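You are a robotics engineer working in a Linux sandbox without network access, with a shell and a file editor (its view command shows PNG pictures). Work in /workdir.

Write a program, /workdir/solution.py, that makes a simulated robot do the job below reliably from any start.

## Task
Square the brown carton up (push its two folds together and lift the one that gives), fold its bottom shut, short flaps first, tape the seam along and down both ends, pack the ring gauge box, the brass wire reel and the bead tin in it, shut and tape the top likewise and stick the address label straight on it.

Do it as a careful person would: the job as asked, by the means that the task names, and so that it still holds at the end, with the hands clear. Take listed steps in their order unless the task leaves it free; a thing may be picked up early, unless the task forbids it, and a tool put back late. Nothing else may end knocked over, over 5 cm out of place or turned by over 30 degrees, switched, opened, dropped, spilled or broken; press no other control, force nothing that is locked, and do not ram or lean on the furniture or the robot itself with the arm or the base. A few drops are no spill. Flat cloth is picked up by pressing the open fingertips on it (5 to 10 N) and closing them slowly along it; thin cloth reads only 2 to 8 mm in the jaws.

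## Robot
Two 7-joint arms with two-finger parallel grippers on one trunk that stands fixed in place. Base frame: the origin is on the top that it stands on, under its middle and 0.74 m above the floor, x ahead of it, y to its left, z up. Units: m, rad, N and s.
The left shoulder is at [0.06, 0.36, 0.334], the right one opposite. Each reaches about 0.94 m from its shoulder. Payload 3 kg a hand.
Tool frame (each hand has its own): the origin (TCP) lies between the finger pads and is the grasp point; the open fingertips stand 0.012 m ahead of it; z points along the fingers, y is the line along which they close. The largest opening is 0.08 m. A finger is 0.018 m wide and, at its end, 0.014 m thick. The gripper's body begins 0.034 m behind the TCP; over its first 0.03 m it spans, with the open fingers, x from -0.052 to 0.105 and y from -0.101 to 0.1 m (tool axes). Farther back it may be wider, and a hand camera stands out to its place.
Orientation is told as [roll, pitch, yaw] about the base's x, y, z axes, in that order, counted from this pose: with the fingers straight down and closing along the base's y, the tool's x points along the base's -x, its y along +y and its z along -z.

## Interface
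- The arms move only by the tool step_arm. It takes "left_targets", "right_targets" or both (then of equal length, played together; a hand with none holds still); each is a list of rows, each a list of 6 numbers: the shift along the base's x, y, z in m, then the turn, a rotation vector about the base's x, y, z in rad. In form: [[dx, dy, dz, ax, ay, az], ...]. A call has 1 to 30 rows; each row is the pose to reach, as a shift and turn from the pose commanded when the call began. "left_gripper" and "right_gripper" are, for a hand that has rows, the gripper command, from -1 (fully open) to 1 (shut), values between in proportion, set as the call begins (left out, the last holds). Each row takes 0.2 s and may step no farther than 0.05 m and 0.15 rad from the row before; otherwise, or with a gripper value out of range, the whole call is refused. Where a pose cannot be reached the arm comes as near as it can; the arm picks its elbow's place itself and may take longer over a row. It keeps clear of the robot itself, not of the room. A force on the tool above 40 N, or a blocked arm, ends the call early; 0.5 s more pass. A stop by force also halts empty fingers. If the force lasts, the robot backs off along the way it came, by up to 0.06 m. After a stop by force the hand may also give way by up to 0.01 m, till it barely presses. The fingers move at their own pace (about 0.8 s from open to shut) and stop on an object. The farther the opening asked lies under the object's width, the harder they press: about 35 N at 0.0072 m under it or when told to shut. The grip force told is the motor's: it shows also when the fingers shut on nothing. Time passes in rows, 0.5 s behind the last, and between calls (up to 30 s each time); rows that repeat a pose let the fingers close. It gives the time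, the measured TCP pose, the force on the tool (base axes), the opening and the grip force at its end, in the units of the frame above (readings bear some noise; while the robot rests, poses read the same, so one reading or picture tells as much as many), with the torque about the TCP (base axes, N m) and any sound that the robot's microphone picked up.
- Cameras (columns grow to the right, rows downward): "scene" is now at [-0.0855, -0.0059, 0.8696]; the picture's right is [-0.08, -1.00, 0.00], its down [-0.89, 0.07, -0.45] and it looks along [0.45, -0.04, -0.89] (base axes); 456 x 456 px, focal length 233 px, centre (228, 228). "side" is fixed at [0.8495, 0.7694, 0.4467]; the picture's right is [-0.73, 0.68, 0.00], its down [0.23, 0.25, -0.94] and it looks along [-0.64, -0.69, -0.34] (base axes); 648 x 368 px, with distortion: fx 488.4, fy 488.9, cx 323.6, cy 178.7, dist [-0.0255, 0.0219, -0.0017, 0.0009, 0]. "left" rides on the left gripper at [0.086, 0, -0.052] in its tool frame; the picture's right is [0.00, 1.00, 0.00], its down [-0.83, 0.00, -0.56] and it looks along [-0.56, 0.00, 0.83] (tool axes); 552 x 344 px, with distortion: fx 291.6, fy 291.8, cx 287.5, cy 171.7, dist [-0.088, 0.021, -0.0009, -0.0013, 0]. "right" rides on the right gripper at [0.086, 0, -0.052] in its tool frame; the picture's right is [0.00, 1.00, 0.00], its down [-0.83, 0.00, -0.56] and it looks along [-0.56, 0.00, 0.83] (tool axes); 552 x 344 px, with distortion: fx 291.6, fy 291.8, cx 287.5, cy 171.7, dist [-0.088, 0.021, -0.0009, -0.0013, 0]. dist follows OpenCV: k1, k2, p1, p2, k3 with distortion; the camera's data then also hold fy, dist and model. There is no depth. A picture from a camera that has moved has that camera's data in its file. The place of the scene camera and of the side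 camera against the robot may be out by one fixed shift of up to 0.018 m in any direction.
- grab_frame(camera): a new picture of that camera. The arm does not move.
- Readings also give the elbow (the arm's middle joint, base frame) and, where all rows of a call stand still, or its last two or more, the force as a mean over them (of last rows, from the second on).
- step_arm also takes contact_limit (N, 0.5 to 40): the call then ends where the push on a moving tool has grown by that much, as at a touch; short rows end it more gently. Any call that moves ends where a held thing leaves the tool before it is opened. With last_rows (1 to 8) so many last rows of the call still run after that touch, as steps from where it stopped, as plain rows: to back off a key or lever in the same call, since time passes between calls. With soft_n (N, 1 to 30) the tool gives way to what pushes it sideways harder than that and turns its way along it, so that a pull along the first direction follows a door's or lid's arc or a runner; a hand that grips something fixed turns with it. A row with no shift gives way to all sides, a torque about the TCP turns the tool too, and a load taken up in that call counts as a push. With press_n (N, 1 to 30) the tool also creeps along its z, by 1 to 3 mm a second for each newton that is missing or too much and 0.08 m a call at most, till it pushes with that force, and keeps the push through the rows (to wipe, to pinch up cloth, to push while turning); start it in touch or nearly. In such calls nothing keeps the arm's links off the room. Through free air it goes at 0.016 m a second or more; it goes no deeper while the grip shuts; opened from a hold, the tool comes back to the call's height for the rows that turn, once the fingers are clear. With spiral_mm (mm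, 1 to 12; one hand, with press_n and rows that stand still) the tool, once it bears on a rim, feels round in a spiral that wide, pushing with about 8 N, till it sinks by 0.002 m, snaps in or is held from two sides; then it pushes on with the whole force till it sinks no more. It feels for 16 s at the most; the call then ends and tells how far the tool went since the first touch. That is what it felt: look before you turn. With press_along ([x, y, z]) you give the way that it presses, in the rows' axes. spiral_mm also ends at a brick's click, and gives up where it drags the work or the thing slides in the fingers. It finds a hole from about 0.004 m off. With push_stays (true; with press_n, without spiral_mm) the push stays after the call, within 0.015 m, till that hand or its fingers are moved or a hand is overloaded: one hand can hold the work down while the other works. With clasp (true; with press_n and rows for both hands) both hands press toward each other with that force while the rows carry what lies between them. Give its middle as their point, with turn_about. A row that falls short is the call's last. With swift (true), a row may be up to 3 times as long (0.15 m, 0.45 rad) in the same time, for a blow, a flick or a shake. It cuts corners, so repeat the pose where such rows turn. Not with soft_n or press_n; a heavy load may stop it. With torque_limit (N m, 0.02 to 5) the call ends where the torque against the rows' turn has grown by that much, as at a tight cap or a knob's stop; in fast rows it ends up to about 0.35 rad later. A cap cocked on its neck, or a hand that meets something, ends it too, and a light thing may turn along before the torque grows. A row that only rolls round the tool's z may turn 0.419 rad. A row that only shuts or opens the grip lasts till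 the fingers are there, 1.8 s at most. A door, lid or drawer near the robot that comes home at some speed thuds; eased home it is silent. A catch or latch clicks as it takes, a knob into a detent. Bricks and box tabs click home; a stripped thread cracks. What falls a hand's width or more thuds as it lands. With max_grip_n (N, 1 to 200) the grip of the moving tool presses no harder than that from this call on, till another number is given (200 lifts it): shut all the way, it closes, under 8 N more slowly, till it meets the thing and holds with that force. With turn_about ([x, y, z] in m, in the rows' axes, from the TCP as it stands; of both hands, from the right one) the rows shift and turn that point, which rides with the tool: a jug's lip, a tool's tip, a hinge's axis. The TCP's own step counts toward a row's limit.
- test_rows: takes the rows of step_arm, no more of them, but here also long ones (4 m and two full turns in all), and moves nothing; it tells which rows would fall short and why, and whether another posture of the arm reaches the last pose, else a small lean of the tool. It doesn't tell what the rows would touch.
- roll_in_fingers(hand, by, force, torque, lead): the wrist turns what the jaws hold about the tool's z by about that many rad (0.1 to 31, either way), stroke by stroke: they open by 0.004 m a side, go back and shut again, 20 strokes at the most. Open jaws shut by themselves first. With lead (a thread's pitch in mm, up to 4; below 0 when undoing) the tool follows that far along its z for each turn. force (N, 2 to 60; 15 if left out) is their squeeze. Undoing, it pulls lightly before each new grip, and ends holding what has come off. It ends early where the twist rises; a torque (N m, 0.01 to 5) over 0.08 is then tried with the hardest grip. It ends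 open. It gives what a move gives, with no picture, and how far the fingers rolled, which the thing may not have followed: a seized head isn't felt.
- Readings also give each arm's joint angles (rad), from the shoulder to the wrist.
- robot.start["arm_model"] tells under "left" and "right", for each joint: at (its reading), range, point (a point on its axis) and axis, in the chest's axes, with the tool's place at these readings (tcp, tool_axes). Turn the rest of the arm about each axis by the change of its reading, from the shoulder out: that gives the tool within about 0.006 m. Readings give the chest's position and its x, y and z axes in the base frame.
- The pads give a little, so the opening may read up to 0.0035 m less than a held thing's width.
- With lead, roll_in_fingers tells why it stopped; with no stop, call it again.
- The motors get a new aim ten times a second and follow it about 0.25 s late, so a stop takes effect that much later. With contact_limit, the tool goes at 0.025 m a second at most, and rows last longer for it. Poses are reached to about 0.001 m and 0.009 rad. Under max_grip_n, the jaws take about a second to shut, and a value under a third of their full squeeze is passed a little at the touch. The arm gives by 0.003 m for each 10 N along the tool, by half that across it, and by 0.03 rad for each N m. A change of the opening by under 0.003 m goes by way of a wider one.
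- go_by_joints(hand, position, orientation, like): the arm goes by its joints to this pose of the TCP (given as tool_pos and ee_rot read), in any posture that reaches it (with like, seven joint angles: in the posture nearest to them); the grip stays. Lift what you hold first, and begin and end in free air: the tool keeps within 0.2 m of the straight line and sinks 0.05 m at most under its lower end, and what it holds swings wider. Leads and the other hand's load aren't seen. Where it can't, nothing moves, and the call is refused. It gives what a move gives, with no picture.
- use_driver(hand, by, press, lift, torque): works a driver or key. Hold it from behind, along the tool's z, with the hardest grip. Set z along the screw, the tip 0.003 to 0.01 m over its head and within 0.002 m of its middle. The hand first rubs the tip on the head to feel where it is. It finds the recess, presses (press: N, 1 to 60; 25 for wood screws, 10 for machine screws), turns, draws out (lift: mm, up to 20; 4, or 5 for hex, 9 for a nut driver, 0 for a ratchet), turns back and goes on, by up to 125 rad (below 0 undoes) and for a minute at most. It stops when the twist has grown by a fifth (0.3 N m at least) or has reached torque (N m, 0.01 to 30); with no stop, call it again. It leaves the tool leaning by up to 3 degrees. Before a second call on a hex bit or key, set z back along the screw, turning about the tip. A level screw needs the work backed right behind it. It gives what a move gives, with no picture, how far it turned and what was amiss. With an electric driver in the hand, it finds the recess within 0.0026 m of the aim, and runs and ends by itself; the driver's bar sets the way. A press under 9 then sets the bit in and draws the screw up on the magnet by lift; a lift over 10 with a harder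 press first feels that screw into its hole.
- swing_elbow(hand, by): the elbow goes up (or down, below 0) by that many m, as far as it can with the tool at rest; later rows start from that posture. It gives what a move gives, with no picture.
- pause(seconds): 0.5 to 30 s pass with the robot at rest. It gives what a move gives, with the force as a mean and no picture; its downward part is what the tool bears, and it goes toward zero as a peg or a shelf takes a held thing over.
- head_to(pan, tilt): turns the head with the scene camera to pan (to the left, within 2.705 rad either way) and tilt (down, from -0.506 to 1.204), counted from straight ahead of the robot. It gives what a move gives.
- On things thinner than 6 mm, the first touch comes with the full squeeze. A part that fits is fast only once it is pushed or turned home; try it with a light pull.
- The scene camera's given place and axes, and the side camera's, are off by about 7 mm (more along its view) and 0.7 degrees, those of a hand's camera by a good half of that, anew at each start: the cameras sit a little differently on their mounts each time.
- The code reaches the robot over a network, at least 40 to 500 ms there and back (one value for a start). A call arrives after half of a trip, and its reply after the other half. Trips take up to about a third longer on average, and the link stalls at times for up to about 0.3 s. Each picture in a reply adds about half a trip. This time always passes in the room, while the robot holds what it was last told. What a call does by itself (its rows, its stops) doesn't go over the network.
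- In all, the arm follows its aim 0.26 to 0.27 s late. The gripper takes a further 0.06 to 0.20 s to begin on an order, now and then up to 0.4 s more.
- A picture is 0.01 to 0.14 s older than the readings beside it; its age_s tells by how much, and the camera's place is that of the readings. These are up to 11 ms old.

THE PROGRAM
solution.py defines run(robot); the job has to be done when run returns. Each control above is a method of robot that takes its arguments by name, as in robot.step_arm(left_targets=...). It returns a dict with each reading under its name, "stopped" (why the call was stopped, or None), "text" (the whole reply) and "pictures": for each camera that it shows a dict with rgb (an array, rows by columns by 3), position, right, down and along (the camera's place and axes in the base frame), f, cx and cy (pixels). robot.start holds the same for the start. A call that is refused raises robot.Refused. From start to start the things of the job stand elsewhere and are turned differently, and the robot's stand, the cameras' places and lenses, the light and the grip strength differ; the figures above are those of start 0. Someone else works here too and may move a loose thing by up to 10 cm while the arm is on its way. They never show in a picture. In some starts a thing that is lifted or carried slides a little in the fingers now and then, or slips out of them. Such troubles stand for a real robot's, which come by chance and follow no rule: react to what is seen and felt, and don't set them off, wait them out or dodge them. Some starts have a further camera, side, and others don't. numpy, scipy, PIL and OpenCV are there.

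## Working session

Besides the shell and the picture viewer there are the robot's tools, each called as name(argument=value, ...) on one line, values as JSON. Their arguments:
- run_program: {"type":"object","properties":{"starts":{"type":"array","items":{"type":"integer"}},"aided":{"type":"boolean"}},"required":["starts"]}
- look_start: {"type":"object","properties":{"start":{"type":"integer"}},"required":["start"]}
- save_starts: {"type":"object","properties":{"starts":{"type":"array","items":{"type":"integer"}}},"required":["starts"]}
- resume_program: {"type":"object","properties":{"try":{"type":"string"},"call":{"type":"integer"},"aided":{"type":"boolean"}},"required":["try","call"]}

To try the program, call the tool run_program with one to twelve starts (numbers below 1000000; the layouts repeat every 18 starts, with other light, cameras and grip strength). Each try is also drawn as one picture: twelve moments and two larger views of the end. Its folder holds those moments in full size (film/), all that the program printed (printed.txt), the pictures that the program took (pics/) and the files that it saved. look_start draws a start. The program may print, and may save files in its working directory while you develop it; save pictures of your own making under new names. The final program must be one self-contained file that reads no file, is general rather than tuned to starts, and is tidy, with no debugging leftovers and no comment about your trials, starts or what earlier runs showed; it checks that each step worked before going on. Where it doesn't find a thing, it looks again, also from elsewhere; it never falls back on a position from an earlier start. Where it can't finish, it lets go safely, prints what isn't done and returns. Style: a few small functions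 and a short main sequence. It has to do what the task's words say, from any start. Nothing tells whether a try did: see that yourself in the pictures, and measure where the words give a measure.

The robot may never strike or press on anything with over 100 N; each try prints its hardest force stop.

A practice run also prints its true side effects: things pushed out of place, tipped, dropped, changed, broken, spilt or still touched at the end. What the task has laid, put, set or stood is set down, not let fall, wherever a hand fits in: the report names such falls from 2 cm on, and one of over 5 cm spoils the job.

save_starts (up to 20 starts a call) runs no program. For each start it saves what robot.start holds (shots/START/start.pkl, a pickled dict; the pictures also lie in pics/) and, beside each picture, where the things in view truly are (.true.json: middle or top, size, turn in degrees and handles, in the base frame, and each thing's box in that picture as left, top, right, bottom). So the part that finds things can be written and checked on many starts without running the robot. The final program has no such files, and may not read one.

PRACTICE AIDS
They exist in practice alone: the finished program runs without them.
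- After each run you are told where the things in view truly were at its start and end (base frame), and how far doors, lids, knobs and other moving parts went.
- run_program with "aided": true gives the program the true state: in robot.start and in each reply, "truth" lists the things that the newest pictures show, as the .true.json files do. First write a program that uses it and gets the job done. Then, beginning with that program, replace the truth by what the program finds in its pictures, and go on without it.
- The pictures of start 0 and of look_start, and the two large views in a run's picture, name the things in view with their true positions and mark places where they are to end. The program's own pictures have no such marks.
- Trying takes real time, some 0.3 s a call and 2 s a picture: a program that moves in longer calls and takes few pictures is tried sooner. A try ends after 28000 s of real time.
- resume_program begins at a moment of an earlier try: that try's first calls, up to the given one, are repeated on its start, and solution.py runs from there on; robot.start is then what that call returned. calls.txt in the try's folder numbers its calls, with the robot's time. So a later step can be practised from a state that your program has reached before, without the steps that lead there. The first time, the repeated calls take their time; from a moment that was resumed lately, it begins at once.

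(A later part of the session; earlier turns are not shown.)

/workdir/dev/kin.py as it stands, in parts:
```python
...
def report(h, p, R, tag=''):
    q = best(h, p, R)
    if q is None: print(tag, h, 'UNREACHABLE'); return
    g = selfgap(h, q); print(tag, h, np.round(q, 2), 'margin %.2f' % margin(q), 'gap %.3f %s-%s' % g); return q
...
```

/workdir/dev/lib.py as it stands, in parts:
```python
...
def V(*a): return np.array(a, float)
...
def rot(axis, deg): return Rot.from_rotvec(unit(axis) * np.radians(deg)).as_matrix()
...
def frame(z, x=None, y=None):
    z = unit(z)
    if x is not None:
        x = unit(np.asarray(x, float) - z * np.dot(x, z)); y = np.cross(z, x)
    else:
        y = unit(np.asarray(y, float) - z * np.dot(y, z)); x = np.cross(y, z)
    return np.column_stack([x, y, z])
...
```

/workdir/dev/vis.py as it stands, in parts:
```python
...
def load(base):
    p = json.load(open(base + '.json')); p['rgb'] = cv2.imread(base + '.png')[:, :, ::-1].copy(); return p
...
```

```bash
cd /workdir; ls; cat dev/lib.py; cat solution.py; ls runs
```

```text
dev
pics
runs
shots
solution.py
start0
import numpy as np, cv2, json
from scipy.spatial.transform import Rotation as Rot
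np.set_printoptions(precision=4, suppress=True, linewidth=200)
DOWN = np.diag([-1.0, 1.0, -1.0])
X, Y, Z = np.eye(3)
def V(*a): return np.array(a, float)
def unit(v):
    v = np.asarray(v, float); return v / np.linalg.norm(v)
def rot(axis, deg): return Rot.from_rotvec(unit(axis) * np.radians(deg)).as_matrix()
def rotvec(R): return Rot.from_matrix(R).as_rotvec()
def frame(z, x=None, y=None):
    z = unit(z)
    if x is not None:
        x = unit(np.asarray(x, float) - z * np.dot(x, z)); y = np.cross(z, x)
    else:
        y = unit(np.asarray(y, float) - z * np.dot(y, z)); x = np.cross(y, z)
    return np.column_stack([x, y, z])
class Bot:
    def __init__(s, robot):
        s.r = robot; s.last = robot.start; s.cmd = {}; s.n = 0
        for h in ('left', 'right'): s.sync(h)
    def pose(s, h):
        return np.array(s.last[h + '_tool_pos'], float), Rot.from_euler('xyz', s.last[h + '_ee_rot']).as_matrix() @ DOWN
    def sync(s, h): s.cmd[h] = s.pose(h)
    def force(s, h): return np.array(s.last[h + '_contact_force'])
    def call(s, name, **k):
        r = getattr(s.r, name)(**k); s.n += 1
        if 'left_tool_pos' in r:
            s.last = r
            with open('q.log', 'a') as f: f.write(json.dumps([s.n, name, r['left_joint angles'], r['right_joint angles']]) + '\n')
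        return r
    def show(s, h, tag=''):
        L = s.last; f = lambda k, n: np.round(L[h + k], n).tolist()
        why = (L['stopped'] or '').split(';')[0].replace('the force on the tool ', '').replace(' (the readings are from after the stop)', '')[:90]
        print(f"[{s.n}] {tag} {h[0].upper()} p={f('_tool_pos', 4)} r={f('_ee_rot', 2)} F={f('_contact_force', 1)} T={f('_torque', 2)} o={L[h+'_opening']} q={f('_joint angles', 1)}".replace(', ', ' '), why, s.extra(L))
    def extra(s, L):
        return ' '.join(l[:200] for l in L['text'].split('\n') if not l.startswith(('left_', 'right_', 'time', 'chest', 'head pan', 'left joints allow', 'right joints allow', 'stops so far', 'stopped')))
    def path(s, paths, grip=None, step=0.04, turn=0.12, tag='', quiet=False, **k):
        """paths: {hand: [(p,R),...]} equal number of waypoints"""
        hs = list(paths); rows = {h: [] for h in hs}
        cur = {h: s.cmd[h] for h in hs}
        for i in range(len(paths[hs[0]])):
            nxt = {h: tuple(c if a is None else np.asarray(a, float) for a, c in zip(paths[h][i], cur[h])) for h in hs}
            n = max(1, int(np.ceil(max(max(np.linalg.norm(nxt[h][0] - cur[h][0]) / step, np.linalg.norm(rotvec(nxt[h][1] @ cur[h][1].T)) / turn) for h in hs) - 1e-6)))
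            for h in hs:
                w = rotvec(nxt[h][1] @ cur[h][1].T)
                rows[h] += [(cur[h][0] + (nxt[h][0] - cur[h][0]) * j / n, Rot.from_rotvec(w * j / n).as_matrix() @ cur[h][1]) for j in range(1, n + 1)]
            cur = nxt
        N = len(rows[hs[0]]); i = 0
        while i < N:
            j = min(N, i + 30)
            for h in hs:
                for m in range(i, j):
                    if np.linalg.norm(rotvec(rows[h][m][1] @ s.cmd[h][1].T)) > 2.9: j = m; break
            a = dict(k)
            for h in hs:
                p0, R0 = s.cmd[h]
                a[h + '_targets'] = [[*map(float, p - p0), *map(float, rotvec(R @ R0.T))] for p, R in rows[h][i:j]]
                if grip and h in grip: a[h + '_gripper'] = float(np.clip(1 - grip[h] / 0.04, -1, 1))
            r = s.call('step_arm', **a)
            bad = bool(r['stopped'])
            for h in hs:
                s.cmd[h] = rows[h][j - 1]
                if bad or 'press_n' in k or 'soft_n' in k or np.linalg.norm(s.pose(h)[0] - s.cmd[h][0]) > 0.012: s.sync(h)
            if bad: break
            i = j
        if not quiet or bad:
            for h in hs: s.show(h, tag)
        return not bad
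    def go(s, h, p=None, R=None, grip=None, **k):
        return s.path({h: [(p, R)]}, None if grip is None else {h: grip}, **k)
    def by(s, h, d, **k): return s.go(h, s.cmd[h][0] + np.asarray(d, float), **k)
    def joints(s, h, p, R, like=None, tag=''):
        k = {} if like is None else {'like': [float(v) for v in like]}
        s.call('go_by_joints', hand=h, position=[float(v) for v in p], orientation=[float(v) for v in Rot.from_matrix(R @ DOWN).as_euler('xyz')], **k)
        s.sync(h); s.show(h, 'joints ' + tag)
    def pic(s, cam, name=None):
        r = s.call('grab_frame', camera=cam); p = r['pictures'][cam]
        if name:
            cv2.imwrite(name + '.png', p['rgb'][:, :, ::-1])
            json.dump({k: (v.tolist() if hasattr(v, 'tolist') else v) for k, v in p.items() if k != 'rgb'}, open(name + '.json', 'w'))
        s.truth = {t['name']: t for t in r.get('truth', [])}
        return p
CAM_P = V(0.086, 0, -0.052); CAM_R = np.column_stack([V(0, 1, 0), V(-0.827, 0, -0.562), V(-0.562, 0, 0.827)])
def view(target, along, dist, down):
    """tool pose whose camera looks at target along 'along', picture's down near 'down'"""
    Rc = frame(along, y=down); R = Rc @ CAM_R.T
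    U, _, Vt = np.linalg.svd(R); R = U @ Vt
    return np.asarray(target) - unit(along) * dist - R @ CAM_P, R
def carton_state(b, cams=('scene',), name=None):
    T = {}
    for c in cams:
        b.pic(c, name and f'{name}_{c}'); T.update(b.truth)
    s = ' '.join(f"{n[13:].replace(' flap','').replace('bottom','b').replace('top','t').replace(' ','_')}={t['now']:.0f}" for n, t in sorted(T.items()) if 'now' in t)
    c = T.get('brown carton'); i = T.get('brown carton inside')
    print('   CARTON', name, s.replace('_wall','').replace('_',''), c and (c['centre'], c['yaw'], c['tilt']), i and (i['top'], i['yaw']))
    return T
ROLLER = V(-0.142, 0.0455, 0); 
def gun_tool(roller, u, w, grip_u=0.06, sx=-1):
    """tool pose for gun whose roller centre is at 'roller', axes u (to handle), w (up when lying); tool x = sx*u"""
    u = unit(u); w = unit(w); G = np.column_stack([u, np.cross(w, u), w])
    return np.asarray(roller) + G @ (V(grip_u, 0.017, 0) - ROLLER), frame(-w, x=sx * u)
def gun_truth(b, cam='side', name=None):
    b.pic(cam, name); t = b.truth.get('red tape gun')
    if t:
        p, R = b.pose('left')
        print('   GUN', t['centre'], t['yaw'], t['tilt'], 'centre in tool', R.T @ (np.array(t['centre']) - p), 'handle in tool', R.T @ (np.array(t['handles'][0]) - p), {k: v for k, v in t.items() if k not in ('name', 'centre', 'yaw', 'tilt', 'handles', 'size', 'foot_top_z')})
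    new = [t for n, t in b.truth.items() if 'tape' in n and n != 'red tape gun']
    if new: print('   TAPE', new)
    return t
class Gun:
    """tool pose in gun frame"""
    def __init__(s, grip_u=0.06, tilt=15): s.p = V(grip_u, 0.017, 0) - ROLLER; s.R = rot(Y, tilt) @ DOWN
    def tool(s, roller, u, w):
        u = unit(u); w = unit(w); G = np.column_stack([u, np.cross(w, u), w]); return np.asarray(roller) + G @ s.p, G @ s.R
    def at(s, roller, lean, w=X):
        return s.tool(roller, rot(w, lean) @ Z, w)
    def roller(s, p, R): return p - R @ s.R.T @ s.p
import sys; sys.path.insert(0,'/workdir/dev')
from lib import *
def run(robot):
    b=Bot(robot)
    RL=rot(Y,30)@DOWN; RR=frame(V(0,0,-1),x=V(0,-1,0))
    b.path({'left':[(V(0.45,0.45,0.25),RL)]*3,'right':[(V(0.35,0.0,0.2),RR),(V(0.254,0.17,0.15),None),(V(0.254,0.17,0.03),None)]},grip={'left':0.0,'right':0.06},quiet=True)
    b.by('right',V(0,0,-0.012),step=0.001,contact_limit=4)
    b.path({'right':[(None,None)]*5+[(b.cmd['right'][0]+V(0.04,-0.04,0),None)]},step=0.01,press_n=8)
    b.by('right',V(0,0,0.04),grip=0,quiet=True)
    T=carton_state(b,('side','scene'),'a'); c=T['brown carton inside']['top']; A=V(c[0]-0.045,c[1]-0.105,0)
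    b.path({'left':[(A+V(0.01,0.385,0.15),None),(A+V(0.01,0.385,0.03),None)],'right':[(A+V(0,-0.025,0.08),None),(A+V(0,-0.025,0.03),None)]},grip={'left':0.002,'right':0.002},quiet=True)
    b.path({'left':[(A+V(0.01,0.385,0.0165),None),(A+V(0.01,0.375,0.0165),None)],'right':[(A+V(0,-0.025,0.0135),None),(A+V(0,-0.009,0.0135),None)]},step=0.005)
    b.path({'left':[(None,None)]*8,'right':[(None,None)]*8},clasp=True,press_n=20)
    p0=b.cmd['left'][0].copy()
    def arc(th):
        t=np.radians(th); back=min(0,-0.004/np.sin(t)+(0.056 if th<90 else 0.092)/np.tan(t)-0.044)
        return p0+V(0,0.15*(np.cos(t)-1)+0.004*np.sin(t)-back,0.15*np.sin(t)-0.005-np.interp(th,[35,80],[0,0.012]))
    b.path({'left':[(arc(th),None) for th in (4,6,8,10,12,14)],'right':[(None,None)]*6},clasp=True,press_n=20)
    b.path({'left':[(b.cmd['left'][0]+arc(th)-arc(14),None) for th in (16,18,20,22,24,26)],'right':[(None,None)]*6},clasp=True,press_n=10)
    carton_state(b,('side',),'b26'); print(arc(26))
    for ths in ((30,35,40,45,50),(55,60,65,70),(75,80,85,90),(93,96,99)):
        b.path({'left':[(arc(th),None) for th in ths],'right':[(None,None)]*len(ths)},step=0.006)
        carton_state(b,('side',),f'b{ths[-1]}')
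    b.path({'left':[(b.cmd['left'][0]+V(0,0.07,0),None)],'right':[(b.cmd['right'][0]+V(0,-0.01,0),None)]},step=0.01)
    b.path({'left':[(b.cmd['left'][0]+V(0.05,0.04,0.1),None)],'right':[(b.cmd['right'][0]+V(0.05,-0.04,0.2),None)]},quiet=True)
    carton_state(b,('side','scene'),'c'); b.call('pause',seconds=20);carton_state(b,('side',))
002_start0
003_start0
004_start0
005_start0
006_start0
007_start0
008_start7
009_start7
010_start7
011_start7
```

View /workdir/start0/pics/000_scene.png

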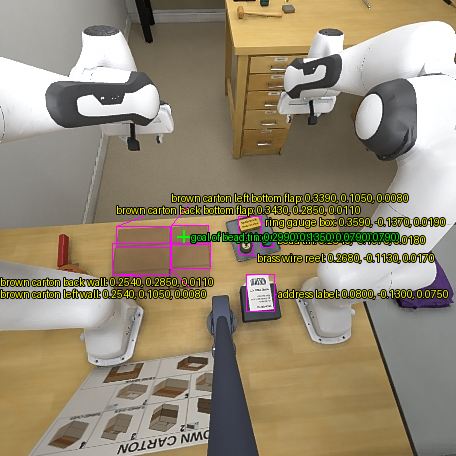

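View /workdir/start0/pics/000_side.png

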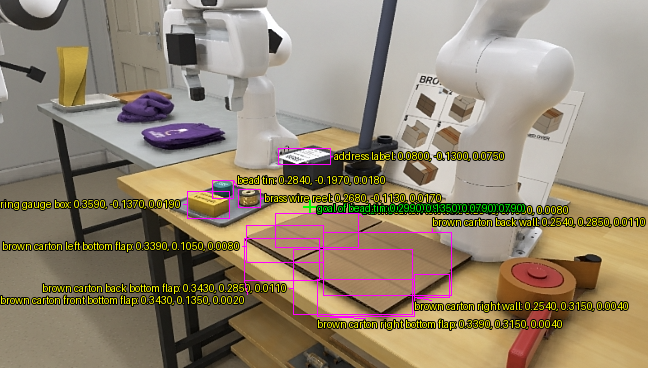

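```bash
cd /workdir; ls runs/011_start7 runs/011_start7/* runs/002_start0 runs/003_start0 runs/004_start0; cat runs/011_start7/printed.txt; cat runs/011_start7/calls.txt
```

```text
runs/011_start7/a_scene.json
runs/011_start7/a_scene.png
runs/011_start7/a_side.json
runs/011_start7/a_side.png
runs/011_start7/b26_side.json
runs/011_start7/b26_side.png
runs/011_start7/b50_side.json
runs/011_start7/b50_side.png
runs/011_start7/b70_side.json
runs/011_start7/b70_side.png
runs/011_start7/b90_side.json
runs/011_start7/b90_side.png
runs/011_start7/b99_side.json
runs/011_start7/b99_side.png
runs/011_start7/c_scene.json
runs/011_start7/c_scene.png
runs/011_start7/c_side.json
runs/011_start7/c_side.png
runs/011_start7/calls.txt
runs/011_start7/film.png
runs/011_start7/printed.txt
runs/011_start7/q.log
runs/011_start7/solution.py

runs/002_start0:
calls.txt
film
film.png
pics
printed.txt
solution.py

runs/003_start0:
calls.txt
f0.json
f0.png
f1.json
f1.png
f2.json
f2.png
film
film.png
g0.json
g0.png
g1.json
g1.png
g2.json
g2.png
g3.json
g3.png
g4.json
g4.png
pics
printed.txt
solution.py

runs/004_start0:
calls.txt
film
film.png
leaf0.json
leaf0.png
leaf1.json
leaf1.png
pics
printed.txt
solution.py

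runs/011_start7:
a_scene.json
a_scene.png
a_side.json
a_side.png
b26_side.json
b26_side.png
b50_side.json
b50_side.png
b70_side.json
b70_side.png
b90_side.json
b90_side.png
b99_side.json
b99_side.png
c_scene.json
c_scene.png
c_side.json
c_side.png
calls.txt
film
film.png
pics
printed.txt
q.log
solution.py

runs/011_start7/film:
00_0s.png
01_5s.png
02_11s.png
03_13s.png
04_21s.png
05_28s.png
06_28s.png
07_34s.png
08_39s.png
09_42s.png
10_63s.png
11_64s.png

runs/011_start7/pics:
000_left.json
000_left.png
000_right.json
000_right.png
000_scene.json
000_scene.png
000_side.json
000_side.png
007_side.json
007_side.png
008_scene.json
008_scene.png
015_side.json
015_side.png
018_side.json
018_side.png
020_side.json
020_side.png
023_side.json
023_side.png
025_side.json
025_side.png
029_side.json
029_side.png
030_scene.json
030_scene.png
033_side.json
033_side.png
[2]  R p=[0.2544 0.1702 0.0249] r=[0.0 -0.0 1.57] F=[0.0 -0.3 0.5] T=[0.0 -0.05 -0.01] o=0.0602 q=[0.8 0.6 0.4 2.1 -0.5 0.5 -0.0] stopped in row 8 (right hand): changed by as much as was asked 
[3]  R p=[0.2932 0.1327 0.0246] r=[0.0 -0.01 1.57] F=[-2.4 2.4 9.2] T=[0.1 -0.05 0.04] o=0.06 q=[0.7 0.6 0.3 2.2 -0.5 0.4 -0.1]  
   CARTON a backb=0 backt=0 back=178 frontb=0 frontt=0 leftb=0 leftt=0 left=2 ([0.291, 0.098, 0.002], 90.0, 0) ([0.335, 0.098, 0.079], 90.0)
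[8]  L p=[0.2998 0.3753 0.016] r=[0.0 0.52 -0.0] F=[0.1 -0.7 0.2] T=[0.0 0.0 0.01] o=0.0021 q=[0.0 0.3 -0.1 2.8 -0.0 0.6 -0.0] stopped in row 7 (right hand): passed its limit at 40 N 
[8]  R p=[0.2902 -0.03 0.0127] r=[0.0 0.0 1.57] F=[0.9 3.2 -3.0] T=[-0.25 0.11 0.02] o=0.002 q=[0.6 0.4 0.2 2.6 -0.6 0.1 -0.2] stopped in row 7 (right hand): passed its limit at 40 N 
[9]  L p=[0.2992 0.3609 0.0161] r=[0.01 0.52 0.0] F=[-0.1 19.5 0.3] T=[0.14 -0.02 -0.07] o=0.0005 q=[0.0 0.3 -0.0 2.8 0.0 0.6 -0.0]  
[9]  R p=[0.2915 -0.0211 0.0123] r=[0.0 0.01 1.56] F=[-0.8 -20.0 6.0] T=[-0.12 -0.03 -0.02] o=0.002 q=[0.6 0.4 0.2 2.6 -0.6 0.2 -0.2]  
[10]  L p=[0.2996 0.3567 0.0478] r=[0.0 0.52 0.0] F=[0.7 18.0 2.9] T=[0.13 0.09 -0.07] o=0.0005 q=[0.1 0.1 -0.0 2.8 0.0 0.7 0.0]  
[10]  R p=[0.2915 -0.0211 0.0123] r=[0.0 0.01 1.56] F=[-0.4 -19.3 5.7] T=[-0.07 -0.1 -0.02] o=0.002 q=[0.6 0.4 0.2 2.6 -0.6 0.2 -0.2]  
[11]  L p=[0.2996 0.3483 0.0772] r=[0.0 0.52 -0.0] F=[-0.5 6.1 0.5] T=[0.03 0.02 -0.04] o=0.001 q=[0.1 0.0 -0.0 2.9 0.0 0.8 0.0]  
[11]  R p=[0.2915 -0.0212 0.0123] r=[0.0 0.0 1.56] F=[-0.1 -9.1 2.8] T=[-0.06 -0.03 -0.02] o=0.002 q=[0.6 0.4 0.2 2.6 -0.6 0.2 -0.2]  
   CARTON b26 backb=0 backt=0 back=154 frontb=0 frontt=0 leftb=0 leftt=0 left=26 rightb=-0 ([0.29, 0.094, 0.002], 89.0, 0) None
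[0.2992 0.3475 0.0769]
[13]  L p=[0.2997 0.3138 0.1236] r=[0.0 0.53 -0.0] F=[-1.2 9.5 8.6] T=[0.01 0.06 -0.07] o=0.0006 q=[0.1 -0.2 0.0 2.9 0.1 1.0 0.1]  
[13]  R p=[0.2915 -0.0213 0.0123] r=[0.0 0.0 1.57] F=[-0.9 -9.1 3.0] T=[-0.02 -0.04 0.01] o=0.002 q=[0.6 0.4 0.2 2.6 -0.6 0.2 -0.2]  
   CARTON b50 backb=0 backt=0 back=131 frontb=0 frontt=0 leftb=0 leftt=0 left=49 rightb=-0 right=49 ([0.29, 0.094, 0.002], 89.0, 0) None
[15]  L p=[0.2993 0.2961 0.1428] r=[0.01 0.52 -0.0] F=[-0.2 14.3 0.7] T=[0.13 0.01 -0.07] o=0.0003 q=[0.1 -0.2 0.1 2.8 0.1 1.0 0.1]  
[15]  R p=[0.2921 -0.0229 0.0149] r=[0.0 -0.04 1.57] F=[-1.5 -18.5 10.2] T=[1.37 -0.07 0.03] o=0.002 q=[0.6 0.4 0.2 2.6 -0.6 0.1 -0.2]  
   CARTON b70 backb=0 backt=0 back=123 frontb=0 frontt=0 leftb=0 leftt=0 left=57 rightb=-0 right=57 ([0.29, 0.098, 0.004], 89.0, 1) None
[17]  L p=[0.2995 0.276 0.1515] r=[0.01 0.53 -0.0] F=[-0.3 8.4 2.4] T=[0.03 0.05 -0.06] o=0.0011 q=[0.2 -0.2 0.1 2.8 0.2 1.1 0.1] stopped in row 8 (right hand): passed its limit at 42 N 
[17]  R p=[0.2923 -0.0289 0.0191] r=[-0.0 -0.09 1.56] F=[-0.5 -9.3 6.2] T=[0.76 -0.03 0.03] o=0.002 q=[0.6 0.4 0.2 2.7 -0.6 0.0 -0.2] stopped in row 8 (right hand): passed its limit at 42 N 
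   CARTON b90 backb=0 backt=0 back=111 frontb=0 frontt=0 leftb=0 leftt=0 left=69 rightb=-0 right=69 ([0.291, 0.101, 0.002], 90.0, 0) None
[19]  L p=[0.3002 0.2569 0.1521] r=[0.01 0.53 -0.0] F=[-1.6 20.4 17.2] T=[-0.16 -0.15 0.13] o=0.0 q=[0.2 -0.2 0.1 2.8 0.2 1.1 0.2]  
[19]  R p=[0.2921 -0.034 0.0198] r=[-0.0 -0.11 1.56] F=[-2.8 -26.9 9.1] T=[1.82 -0.08 0.07] o=0.002 q=[0.6 0.4 0.2 2.7 -0.6 -0.0 -0.2]  
   CARTON b99 backb=0 backt=0 back=104 frontb=0 frontt=0 leftb=0 leftt=0 left=76 rightb=-0 right=76 ([0.291, 0.101, 0.002], 89.0, 0) None
[21]  L p=[0.2988 0.3232 0.1468] r=[0.01 0.53 -0.0] F=[0.2 -0.2 0.1] T=[-0.01 0.0 0.02] o=0.0019 q=[0.1 -0.2 0.0 2.9 0.1 1.1 0.1]  
[21]  R p=[0.2925 -0.0372 0.0168] r=[-0.0 -0.07 1.56] F=[-0.2 0.6 0.1] T=[0.01 -0.04 0.0] o=0.002 q=[0.6 0.4 0.2 2.7 -0.6 0.0 -0.2]  
   CARTON c backb=0 backt=0 back=154 frontb=0 frontt=0 leftb=0 leftt=0 left=26 rightb=-0 rightt=-0 ([0.29, 0.083, 0.002], 90.0, 0) ([0.335, 0.083, 0.079], 90.0)
   CARTON None backb=0 backt=0 back=154 frontb=0 leftb=0 leftt=0 left=26 rightb=-0 rightt=-0 ([0.29, 0.083, 0.002], 90.0, 0) ([0.335, 0.083, 0.079], 90.0)
1 5.4 s step_arm
2 7.8 s step_arm
3 10.9 s step_arm
4 12.5 s step_arm
5 12.9 s grab_frame
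6 13.4 s grab_frame
7 16.1 s step_arm
8 18.2 s step_arm
9 20.7 s step_arm
10 22.7 s step_arm
11 24.8 s step_arm
12 25.1 s grab_frame
13 28.4 s step_arm
14 28.7 s grab_frame
15 31.3 s step_arm
16 31.7 s grab_frame
17 34.2 s step_arm
18 34.5 s grab_frame
19 36.6 s step_arm
20 36.9 s grab_frame
21 39.4 s step_arm
22 41.5 s step_arm
23 41.9 s grab_frame
24 42.4 s grab_frame
25 63.5 s pause
26 63.8 s grab_frame
```

View /workdir/runs/004_start0/leaf0.png

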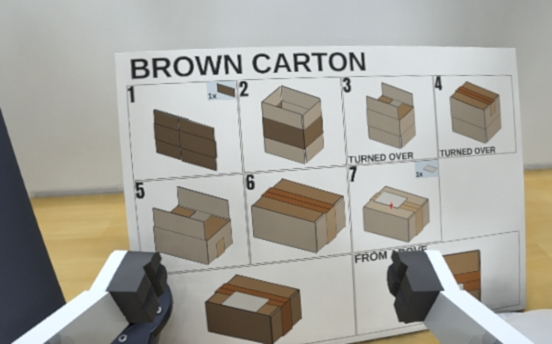

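View /workdir/runs/011_start7/film.png

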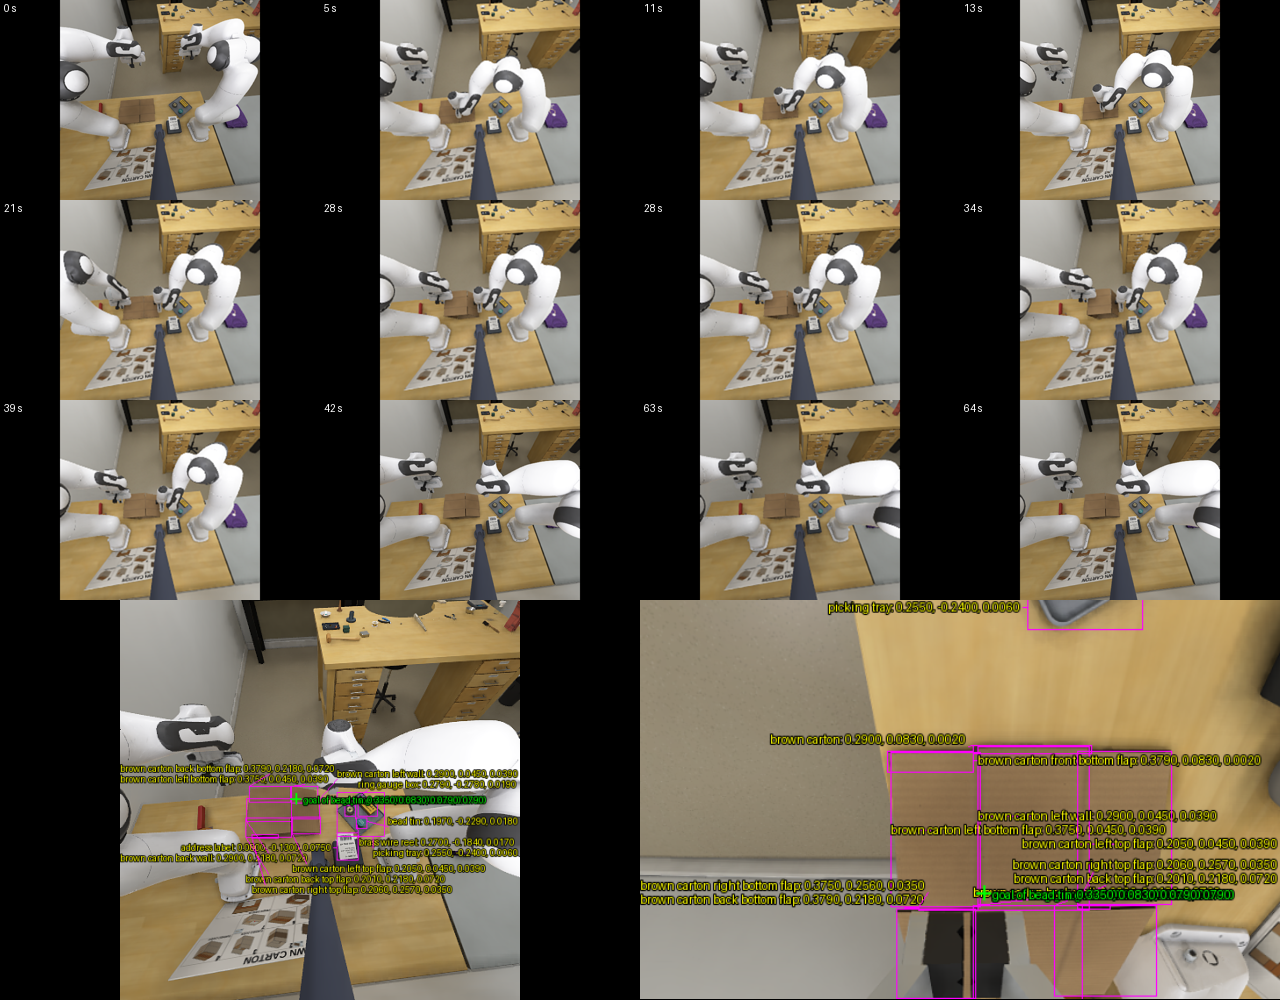

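```bash
cd /workdir; cat dev/kin.py; cat dev/mont.py; python -c "
import pickle;s=pickle.load(open('shots/7/start.pkl','rb'));print(s['arm_model']['left'])"
```

```text
"""Own kinematic + capsule model of the (mirror symmetric) two-arm robot. Everything is computed for the RIGHT arm; left by mirroring."""
import numpy as np
from lib import *
LO = np.array([-2.862, -1.728, -2.862, 0.105, -2.862, -0.576, -3.648]); HI = np.array([2.862, 1.728, 2.862, 3.037, 2.862, 3.124, 2.077])
M = np.diag([1., -1., 1.])
def Rz(a): c, s = np.cos(a), np.sin(a); return np.array([[c, -s, 0], [s, c, 0], [0, 0, 1]])
def Ry(a): c, s = np.cos(a), np.sin(a); return np.array([[c, 0, s], [0, 1, 0], [-s, 0, c]])
def chain(q):
    S = V(0.06, -0.36, 0.334)
    R1 = Rz(q[0]); R2 = R1 @ Ry(q[1]); R3 = R2 @ Rz(q[2]); E = S + R3 @ V(0.0825, 0, 0.316)
    R4 = R3 @ Ry(q[3]); W = E + R4 @ V(-0.0825, 0, 0.384); R5 = R4 @ Rz(q[4]); R6 = R5 @ Ry(q[5])
    F = W + R6 @ V(-0.088, 0, 0); R7 = R6 @ Rz(q[6]); T = F + R7 @ V(0, 0, 0.207)
    pts = [S, S, S, E, W, W, F]; ax = [Z, R1[:, 1], R2[:, 2], R3[:, 1], R4[:, 2], R5[:, 1], R6[:, 2]]
    return T, R7, np.array(pts), np.array(ax), (R1, R2, R3, R4, R5, R6, R7)
def mir(h, p, R): return (p, R) if h == 'right' else (M @ p, M @ R @ M)
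def fk(h, q):
    T, R, *_ = chain(q); return mir(h, T, R)
def jac(q):
    T, R, P, A, _ = chain(q); return T, R, np.vstack([np.cross(A, T - P).T, A.T])
def swivel_ik(h, p, R, n=72):
    """all analytic solutions over q7 samples"""
    p, R = mir(h, np.asarray(p, float), R); out = []; S = V(0.06, -0.36, 0.334)
    a, b = np.hypot(.0825, .316), np.hypot(.0825, .384); off = np.arctan2(.0825, .316) + np.arctan2(.0825, .384)
    for q7 in np.linspace(LO[6], HI[6], n):
        R6 = R @ Rz(-q7); W = p - 0.207 * R[:, 2] + 0.088 * R6[:, 0]; d = np.linalg.norm(W - S)
        c = (d * d - a * a - b * b) / (2 * a * b)
        if abs(c) > 1: continue
        q4 = np.arccos(c) + off
        if q4 > HI[3]: continue
        w4 = Ry(-q4) @ V(.0825, 0, .316) + V(-.0825, 0, .384); w6 = R6.T @ (W - S)
        # Rz(-q5) w4 = Ry(q6) w6
        s5 = -w6[1] / w4[0]
        if abs(s5) > 1: continue
        for q5 in (np.arcsin(s5), np.pi - np.arcsin(s5)):
            q5 = (q5 + np.pi) % (2 * np.pi) - np.pi
            w5 = Rz(-q5) @ w4; q6 = np.arctan2(w5[0], w5[2]) - np.arctan2(w6[0], w6[2]); q6 = (q6 + 1) % (2 * np.pi) - 1
            R3 = R6 @ Ry(-q6) @ Rz(-q5) @ Ry(-q4)
            for sg in (1, -1):
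                q2 = sg * np.arccos(np.clip(R3[2, 2], -1, 1)); q1 = np.arctan2(sg * R3[1, 2], sg * R3[0, 2]); q3 = np.arctan2(sg * R3[2, 1], -sg * R3[2, 0])
                q = np.array([q1, q2, q3, q4, q5, q6, q7])
                if (q >= LO).all() and (q <= HI).all(): out.append(q)
    return out
def caps(h, q, opening=0.08):
    T, R, P, A, (R1, R2, R3, R4, R5, R6, R7) = chain(q); S, E, W, F = P[0], P[3], P[4], P[6]
    c = {'base': (V(.06, -.36, .0), V(.06, -.36, .10), .095), 'l1': (V(.06, -.36, .14), S, .065), 'l2': (S - .06 * A[1], S + .06 * A[1], .062),
         'l3': (S + .07 * A[2], S + .24 * A[2], .062), 'l4': (E - .06 * A[3], E + .06 * A[3], .06), 'l5': (W - .31 * A[4], W - .21 * A[4], .06),
         'l5b': (W - .2 * A[4] - .08 * A[5], W - .08 * A[5], .04), 'l6': (W - .07 * A[5], W + .01 * A[5], .055), 'l7': (F - .04 * A[6], F + .08 * A[6], .048),
         'l7b': (F + .082 * A[6], F + .082 * A[6] + .06 * R7[:, 0], .03),
         'hand': (T + R @ V(0, -.075, -.065), T + R @ V(0, .075, -.065), .032), 'cam': (T + R @ V(.03, 0, -.085), T + R @ V(.09, 0, -.055), .018),
         'box': (T + R @ V(-.04, 0, -.085), T + R @ V(-.04, 0, -.055), .018)}
    for s in (1, -1): c[f'f{s}'] = (T + R @ V(0, s * (opening / 2 + .007), .004), T + R @ V(0, s * (opening / 2 + .013), -.034), .008)
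    if h == 'left': c = {k: (M @ a, M @ b, r) for k, (a, b, r) in c.items()}
    return c
def segdist(a, b, c, d):
    u, v, w = b - a, d - c, a - c; A, B, C, D, E = u @ u, u @ v, v @ v, u @ w, v @ w; den = A * C - B * B
    s = min(1, max(0, (B * E - C * D) / den)) if den > 1e-12 else 0
    t = min(1, max(0, (B * s + E) / C)); s = min(1, max(0, (B * t - D) / A))
    return np.linalg.norm(w + s * u - t * v)
POLE = {'pole': (V(0, 0, 0), V(-0.09, 0, 0.85), .025), 'plate': (V(-.06, 0, .085), V(.06, 0, .085), .035), 'foot': (V(0, 0, 0), V(0, 0, .03), .05)}
def gap(c1, c2):
    return min(((segdist(a, b, c, d) - r - s, k, l) for k, (a, b, r) in c1.items() for l, (c, d, s) in c2.items()))
def selfgap(h, q):
    c = caps(h, q); far = {k: c[k] for k in ('l5b', 'l6', 'l7', 'l7b', 'hand', 'cam', 'box', 'f1', 'f-1')}
    g = gap(far, {**{k: c[k] for k in ('base', 'l1', 'l2')}, **POLE})
    g = min(g, gap({k: c[k] for k in ('hand', 'cam', 'box')}, {k: c[k] for k in ('l5b', 'l5')}))
    t = min((min(a[2], b[2]) - r, k, 'table') for k, (a, b, r) in c.items() if k in ('l4', 'l5', 'l5b', 'l6', 'l7', 'l7b') )
    return min(g, t)
def margin(q): return np.min(np.minimum(q - LO, HI - q))
def best(h, p, R, n=72):
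    s = [(min(margin(q), 0.4) + 5 * min(selfgap(h, q)[0], 0.04) - 0.03 * (abs(q[0]) + abs(q[2]) + abs(q[4])), q) for q in swivel_ik(h, p, R, n) if abs(q[2]) < 2.0 and abs(q[0]) < 2.2]
    return max(s, key=lambda t: t[0])[1] if s else None
def report(h, p, R, tag=''):
    q = best(h, p, R)
    if q is None: print(tag, h, 'UNREACHABLE'); return
    g = selfgap(h, q); print(tag, h, np.round(q, 2), 'margin %.2f' % margin(q), 'gap %.3f %s-%s' % g); return q
if __name__ == '__main__':
    print(fk('right', [0.012, 0.349, -0.012, 1.84, 0.005, 0.953, -0.003])); print(fk('left', [-0.178, -0.482, -1.316, 2.801, -0.452, 0.986, -2.581]))
    print(fk('right', [0.38, -0.337, 0.792, 2.8, 1.428, 0.421, 1.473]), selfgap('right',[0.38, -0.337, 0.792, 2.8, 1.428, 0.421, 1.473]))
    for z in (0.2, 0.1, 0.015):
      for t in (0, 30, 60):
        for sx in (1, -1):
            report('left', V(.254, .40, z), frame(rot(X, -t) @ -Z, x=sx * Y), f'z={z} tilt={t} sx={sx}')
import sys,cv2,numpy as np,glob,os
# mont.py cols scale files...
cols=int(sys.argv[1]); sc=float(sys.argv[2]); fs=sys.argv[3:]
ims=[cv2.resize(cv2.imread(f),None,fx=sc,fy=sc,interpolation=cv2.INTER_CUBIC if sc>1 else cv2.INTER_AREA) for f in fs]
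H=max(i.shape[0] for i in ims);W=max(i.shape[1] for i in ims)
o=np.zeros((H*((len(ims)+cols-1)//cols),W*cols,3),np.uint8)
for k,i in enumerate(ims):
    cv2.putText(i,os.path.basename(fs[k])[:-4],(3,14),0,0.5,(0,255,0),1)
    o[k//cols*H:k//cols*H+i.shape[0],k%cols*W:k%cols*W+i.shape[1]]=i
cv2.imwrite('/tmp/m.png',o)
{'at': [0.23946, 0.04869, 0.12427, 2.08933, -0.00716, 1.00391, 0.36739], 'range': [[-2.86234, 2.86234], [-1.72788, 1.72788], [-2.86234, 2.86234], [0.10472, 3.03687], [-2.86234, 2.86234], [-0.57596, 3.12414], [-3.64774, 2.07694]], 'point': [[0.06, 0.36, 0.0], [0.06, 0.36, 0.0], [0.0749, 0.3564, 0.3157], [0.1519, 0.327, 0.3117], [0.4958, 0.1953, 0.1751], [0.4958, 0.1953, 0.1751], [0.5779, 0.1637, 0.0681]], 'axis': [[0.0, 0.0, -1.0], [0.2372, 0.9715, 0.0], [-0.0472, 0.0115, -0.9988], [0.3556, 0.9346, -0.006], [-0.7873, 0.3031, 0.537], [0.3592, 0.9332, 0.0], [-0.0001, 0.0, 1.0]], 'slides': [False, False, False, False, False, False, False], 'tcp': [0.5779, 0.1637, -0.0319], 'tool_axes': [[-1.0, 0.0, -0.0001], [0.0, 1.0, 0.0], [0.0001, 0.0, -1.0]]}
```

```bash
cd /workdir/dev; cat > /tmp/t.py <<'E'
from kin import *
for lean in (45,55):
  for sx in (-1,1):
    for x in (0.29,0.32):
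      report('left',V(x,0.31,0.075),frame(rot(X,-lean)@-Z,x=sx*X),f'lean{lean} sx{sx} x{x}')
for z in (0.126,):
  for y in (0.14,0.05):
    for x in (0.25,0.3):
      for ph in (-135,-45,0,45,135):
        report('left',V(x,y+0.115,z),frame(-Y,x=rot(Y,ph)@Z),f'x{x} y{y} ph{ph}')
        report('right',V(x,y-0.115,z),frame(Y,x=rot(Y,ph)@Z),f'x{x} y{y} ph{ph}')
E
PYTHONPATH=. python /tmp/t.py
```

```text
Traceback (most recent call last):
  File "/tmp/t.py", line 1, in <module>
    from kin import *
  File "/workdir/dev/kin.py", line 3, in <module>
    from lib import *
  File "/workdir/dev/lib.py", line 1, in <module>
    import numpy as np, cv2, json
ModuleNotFoundError: No module named 'cv2'
```

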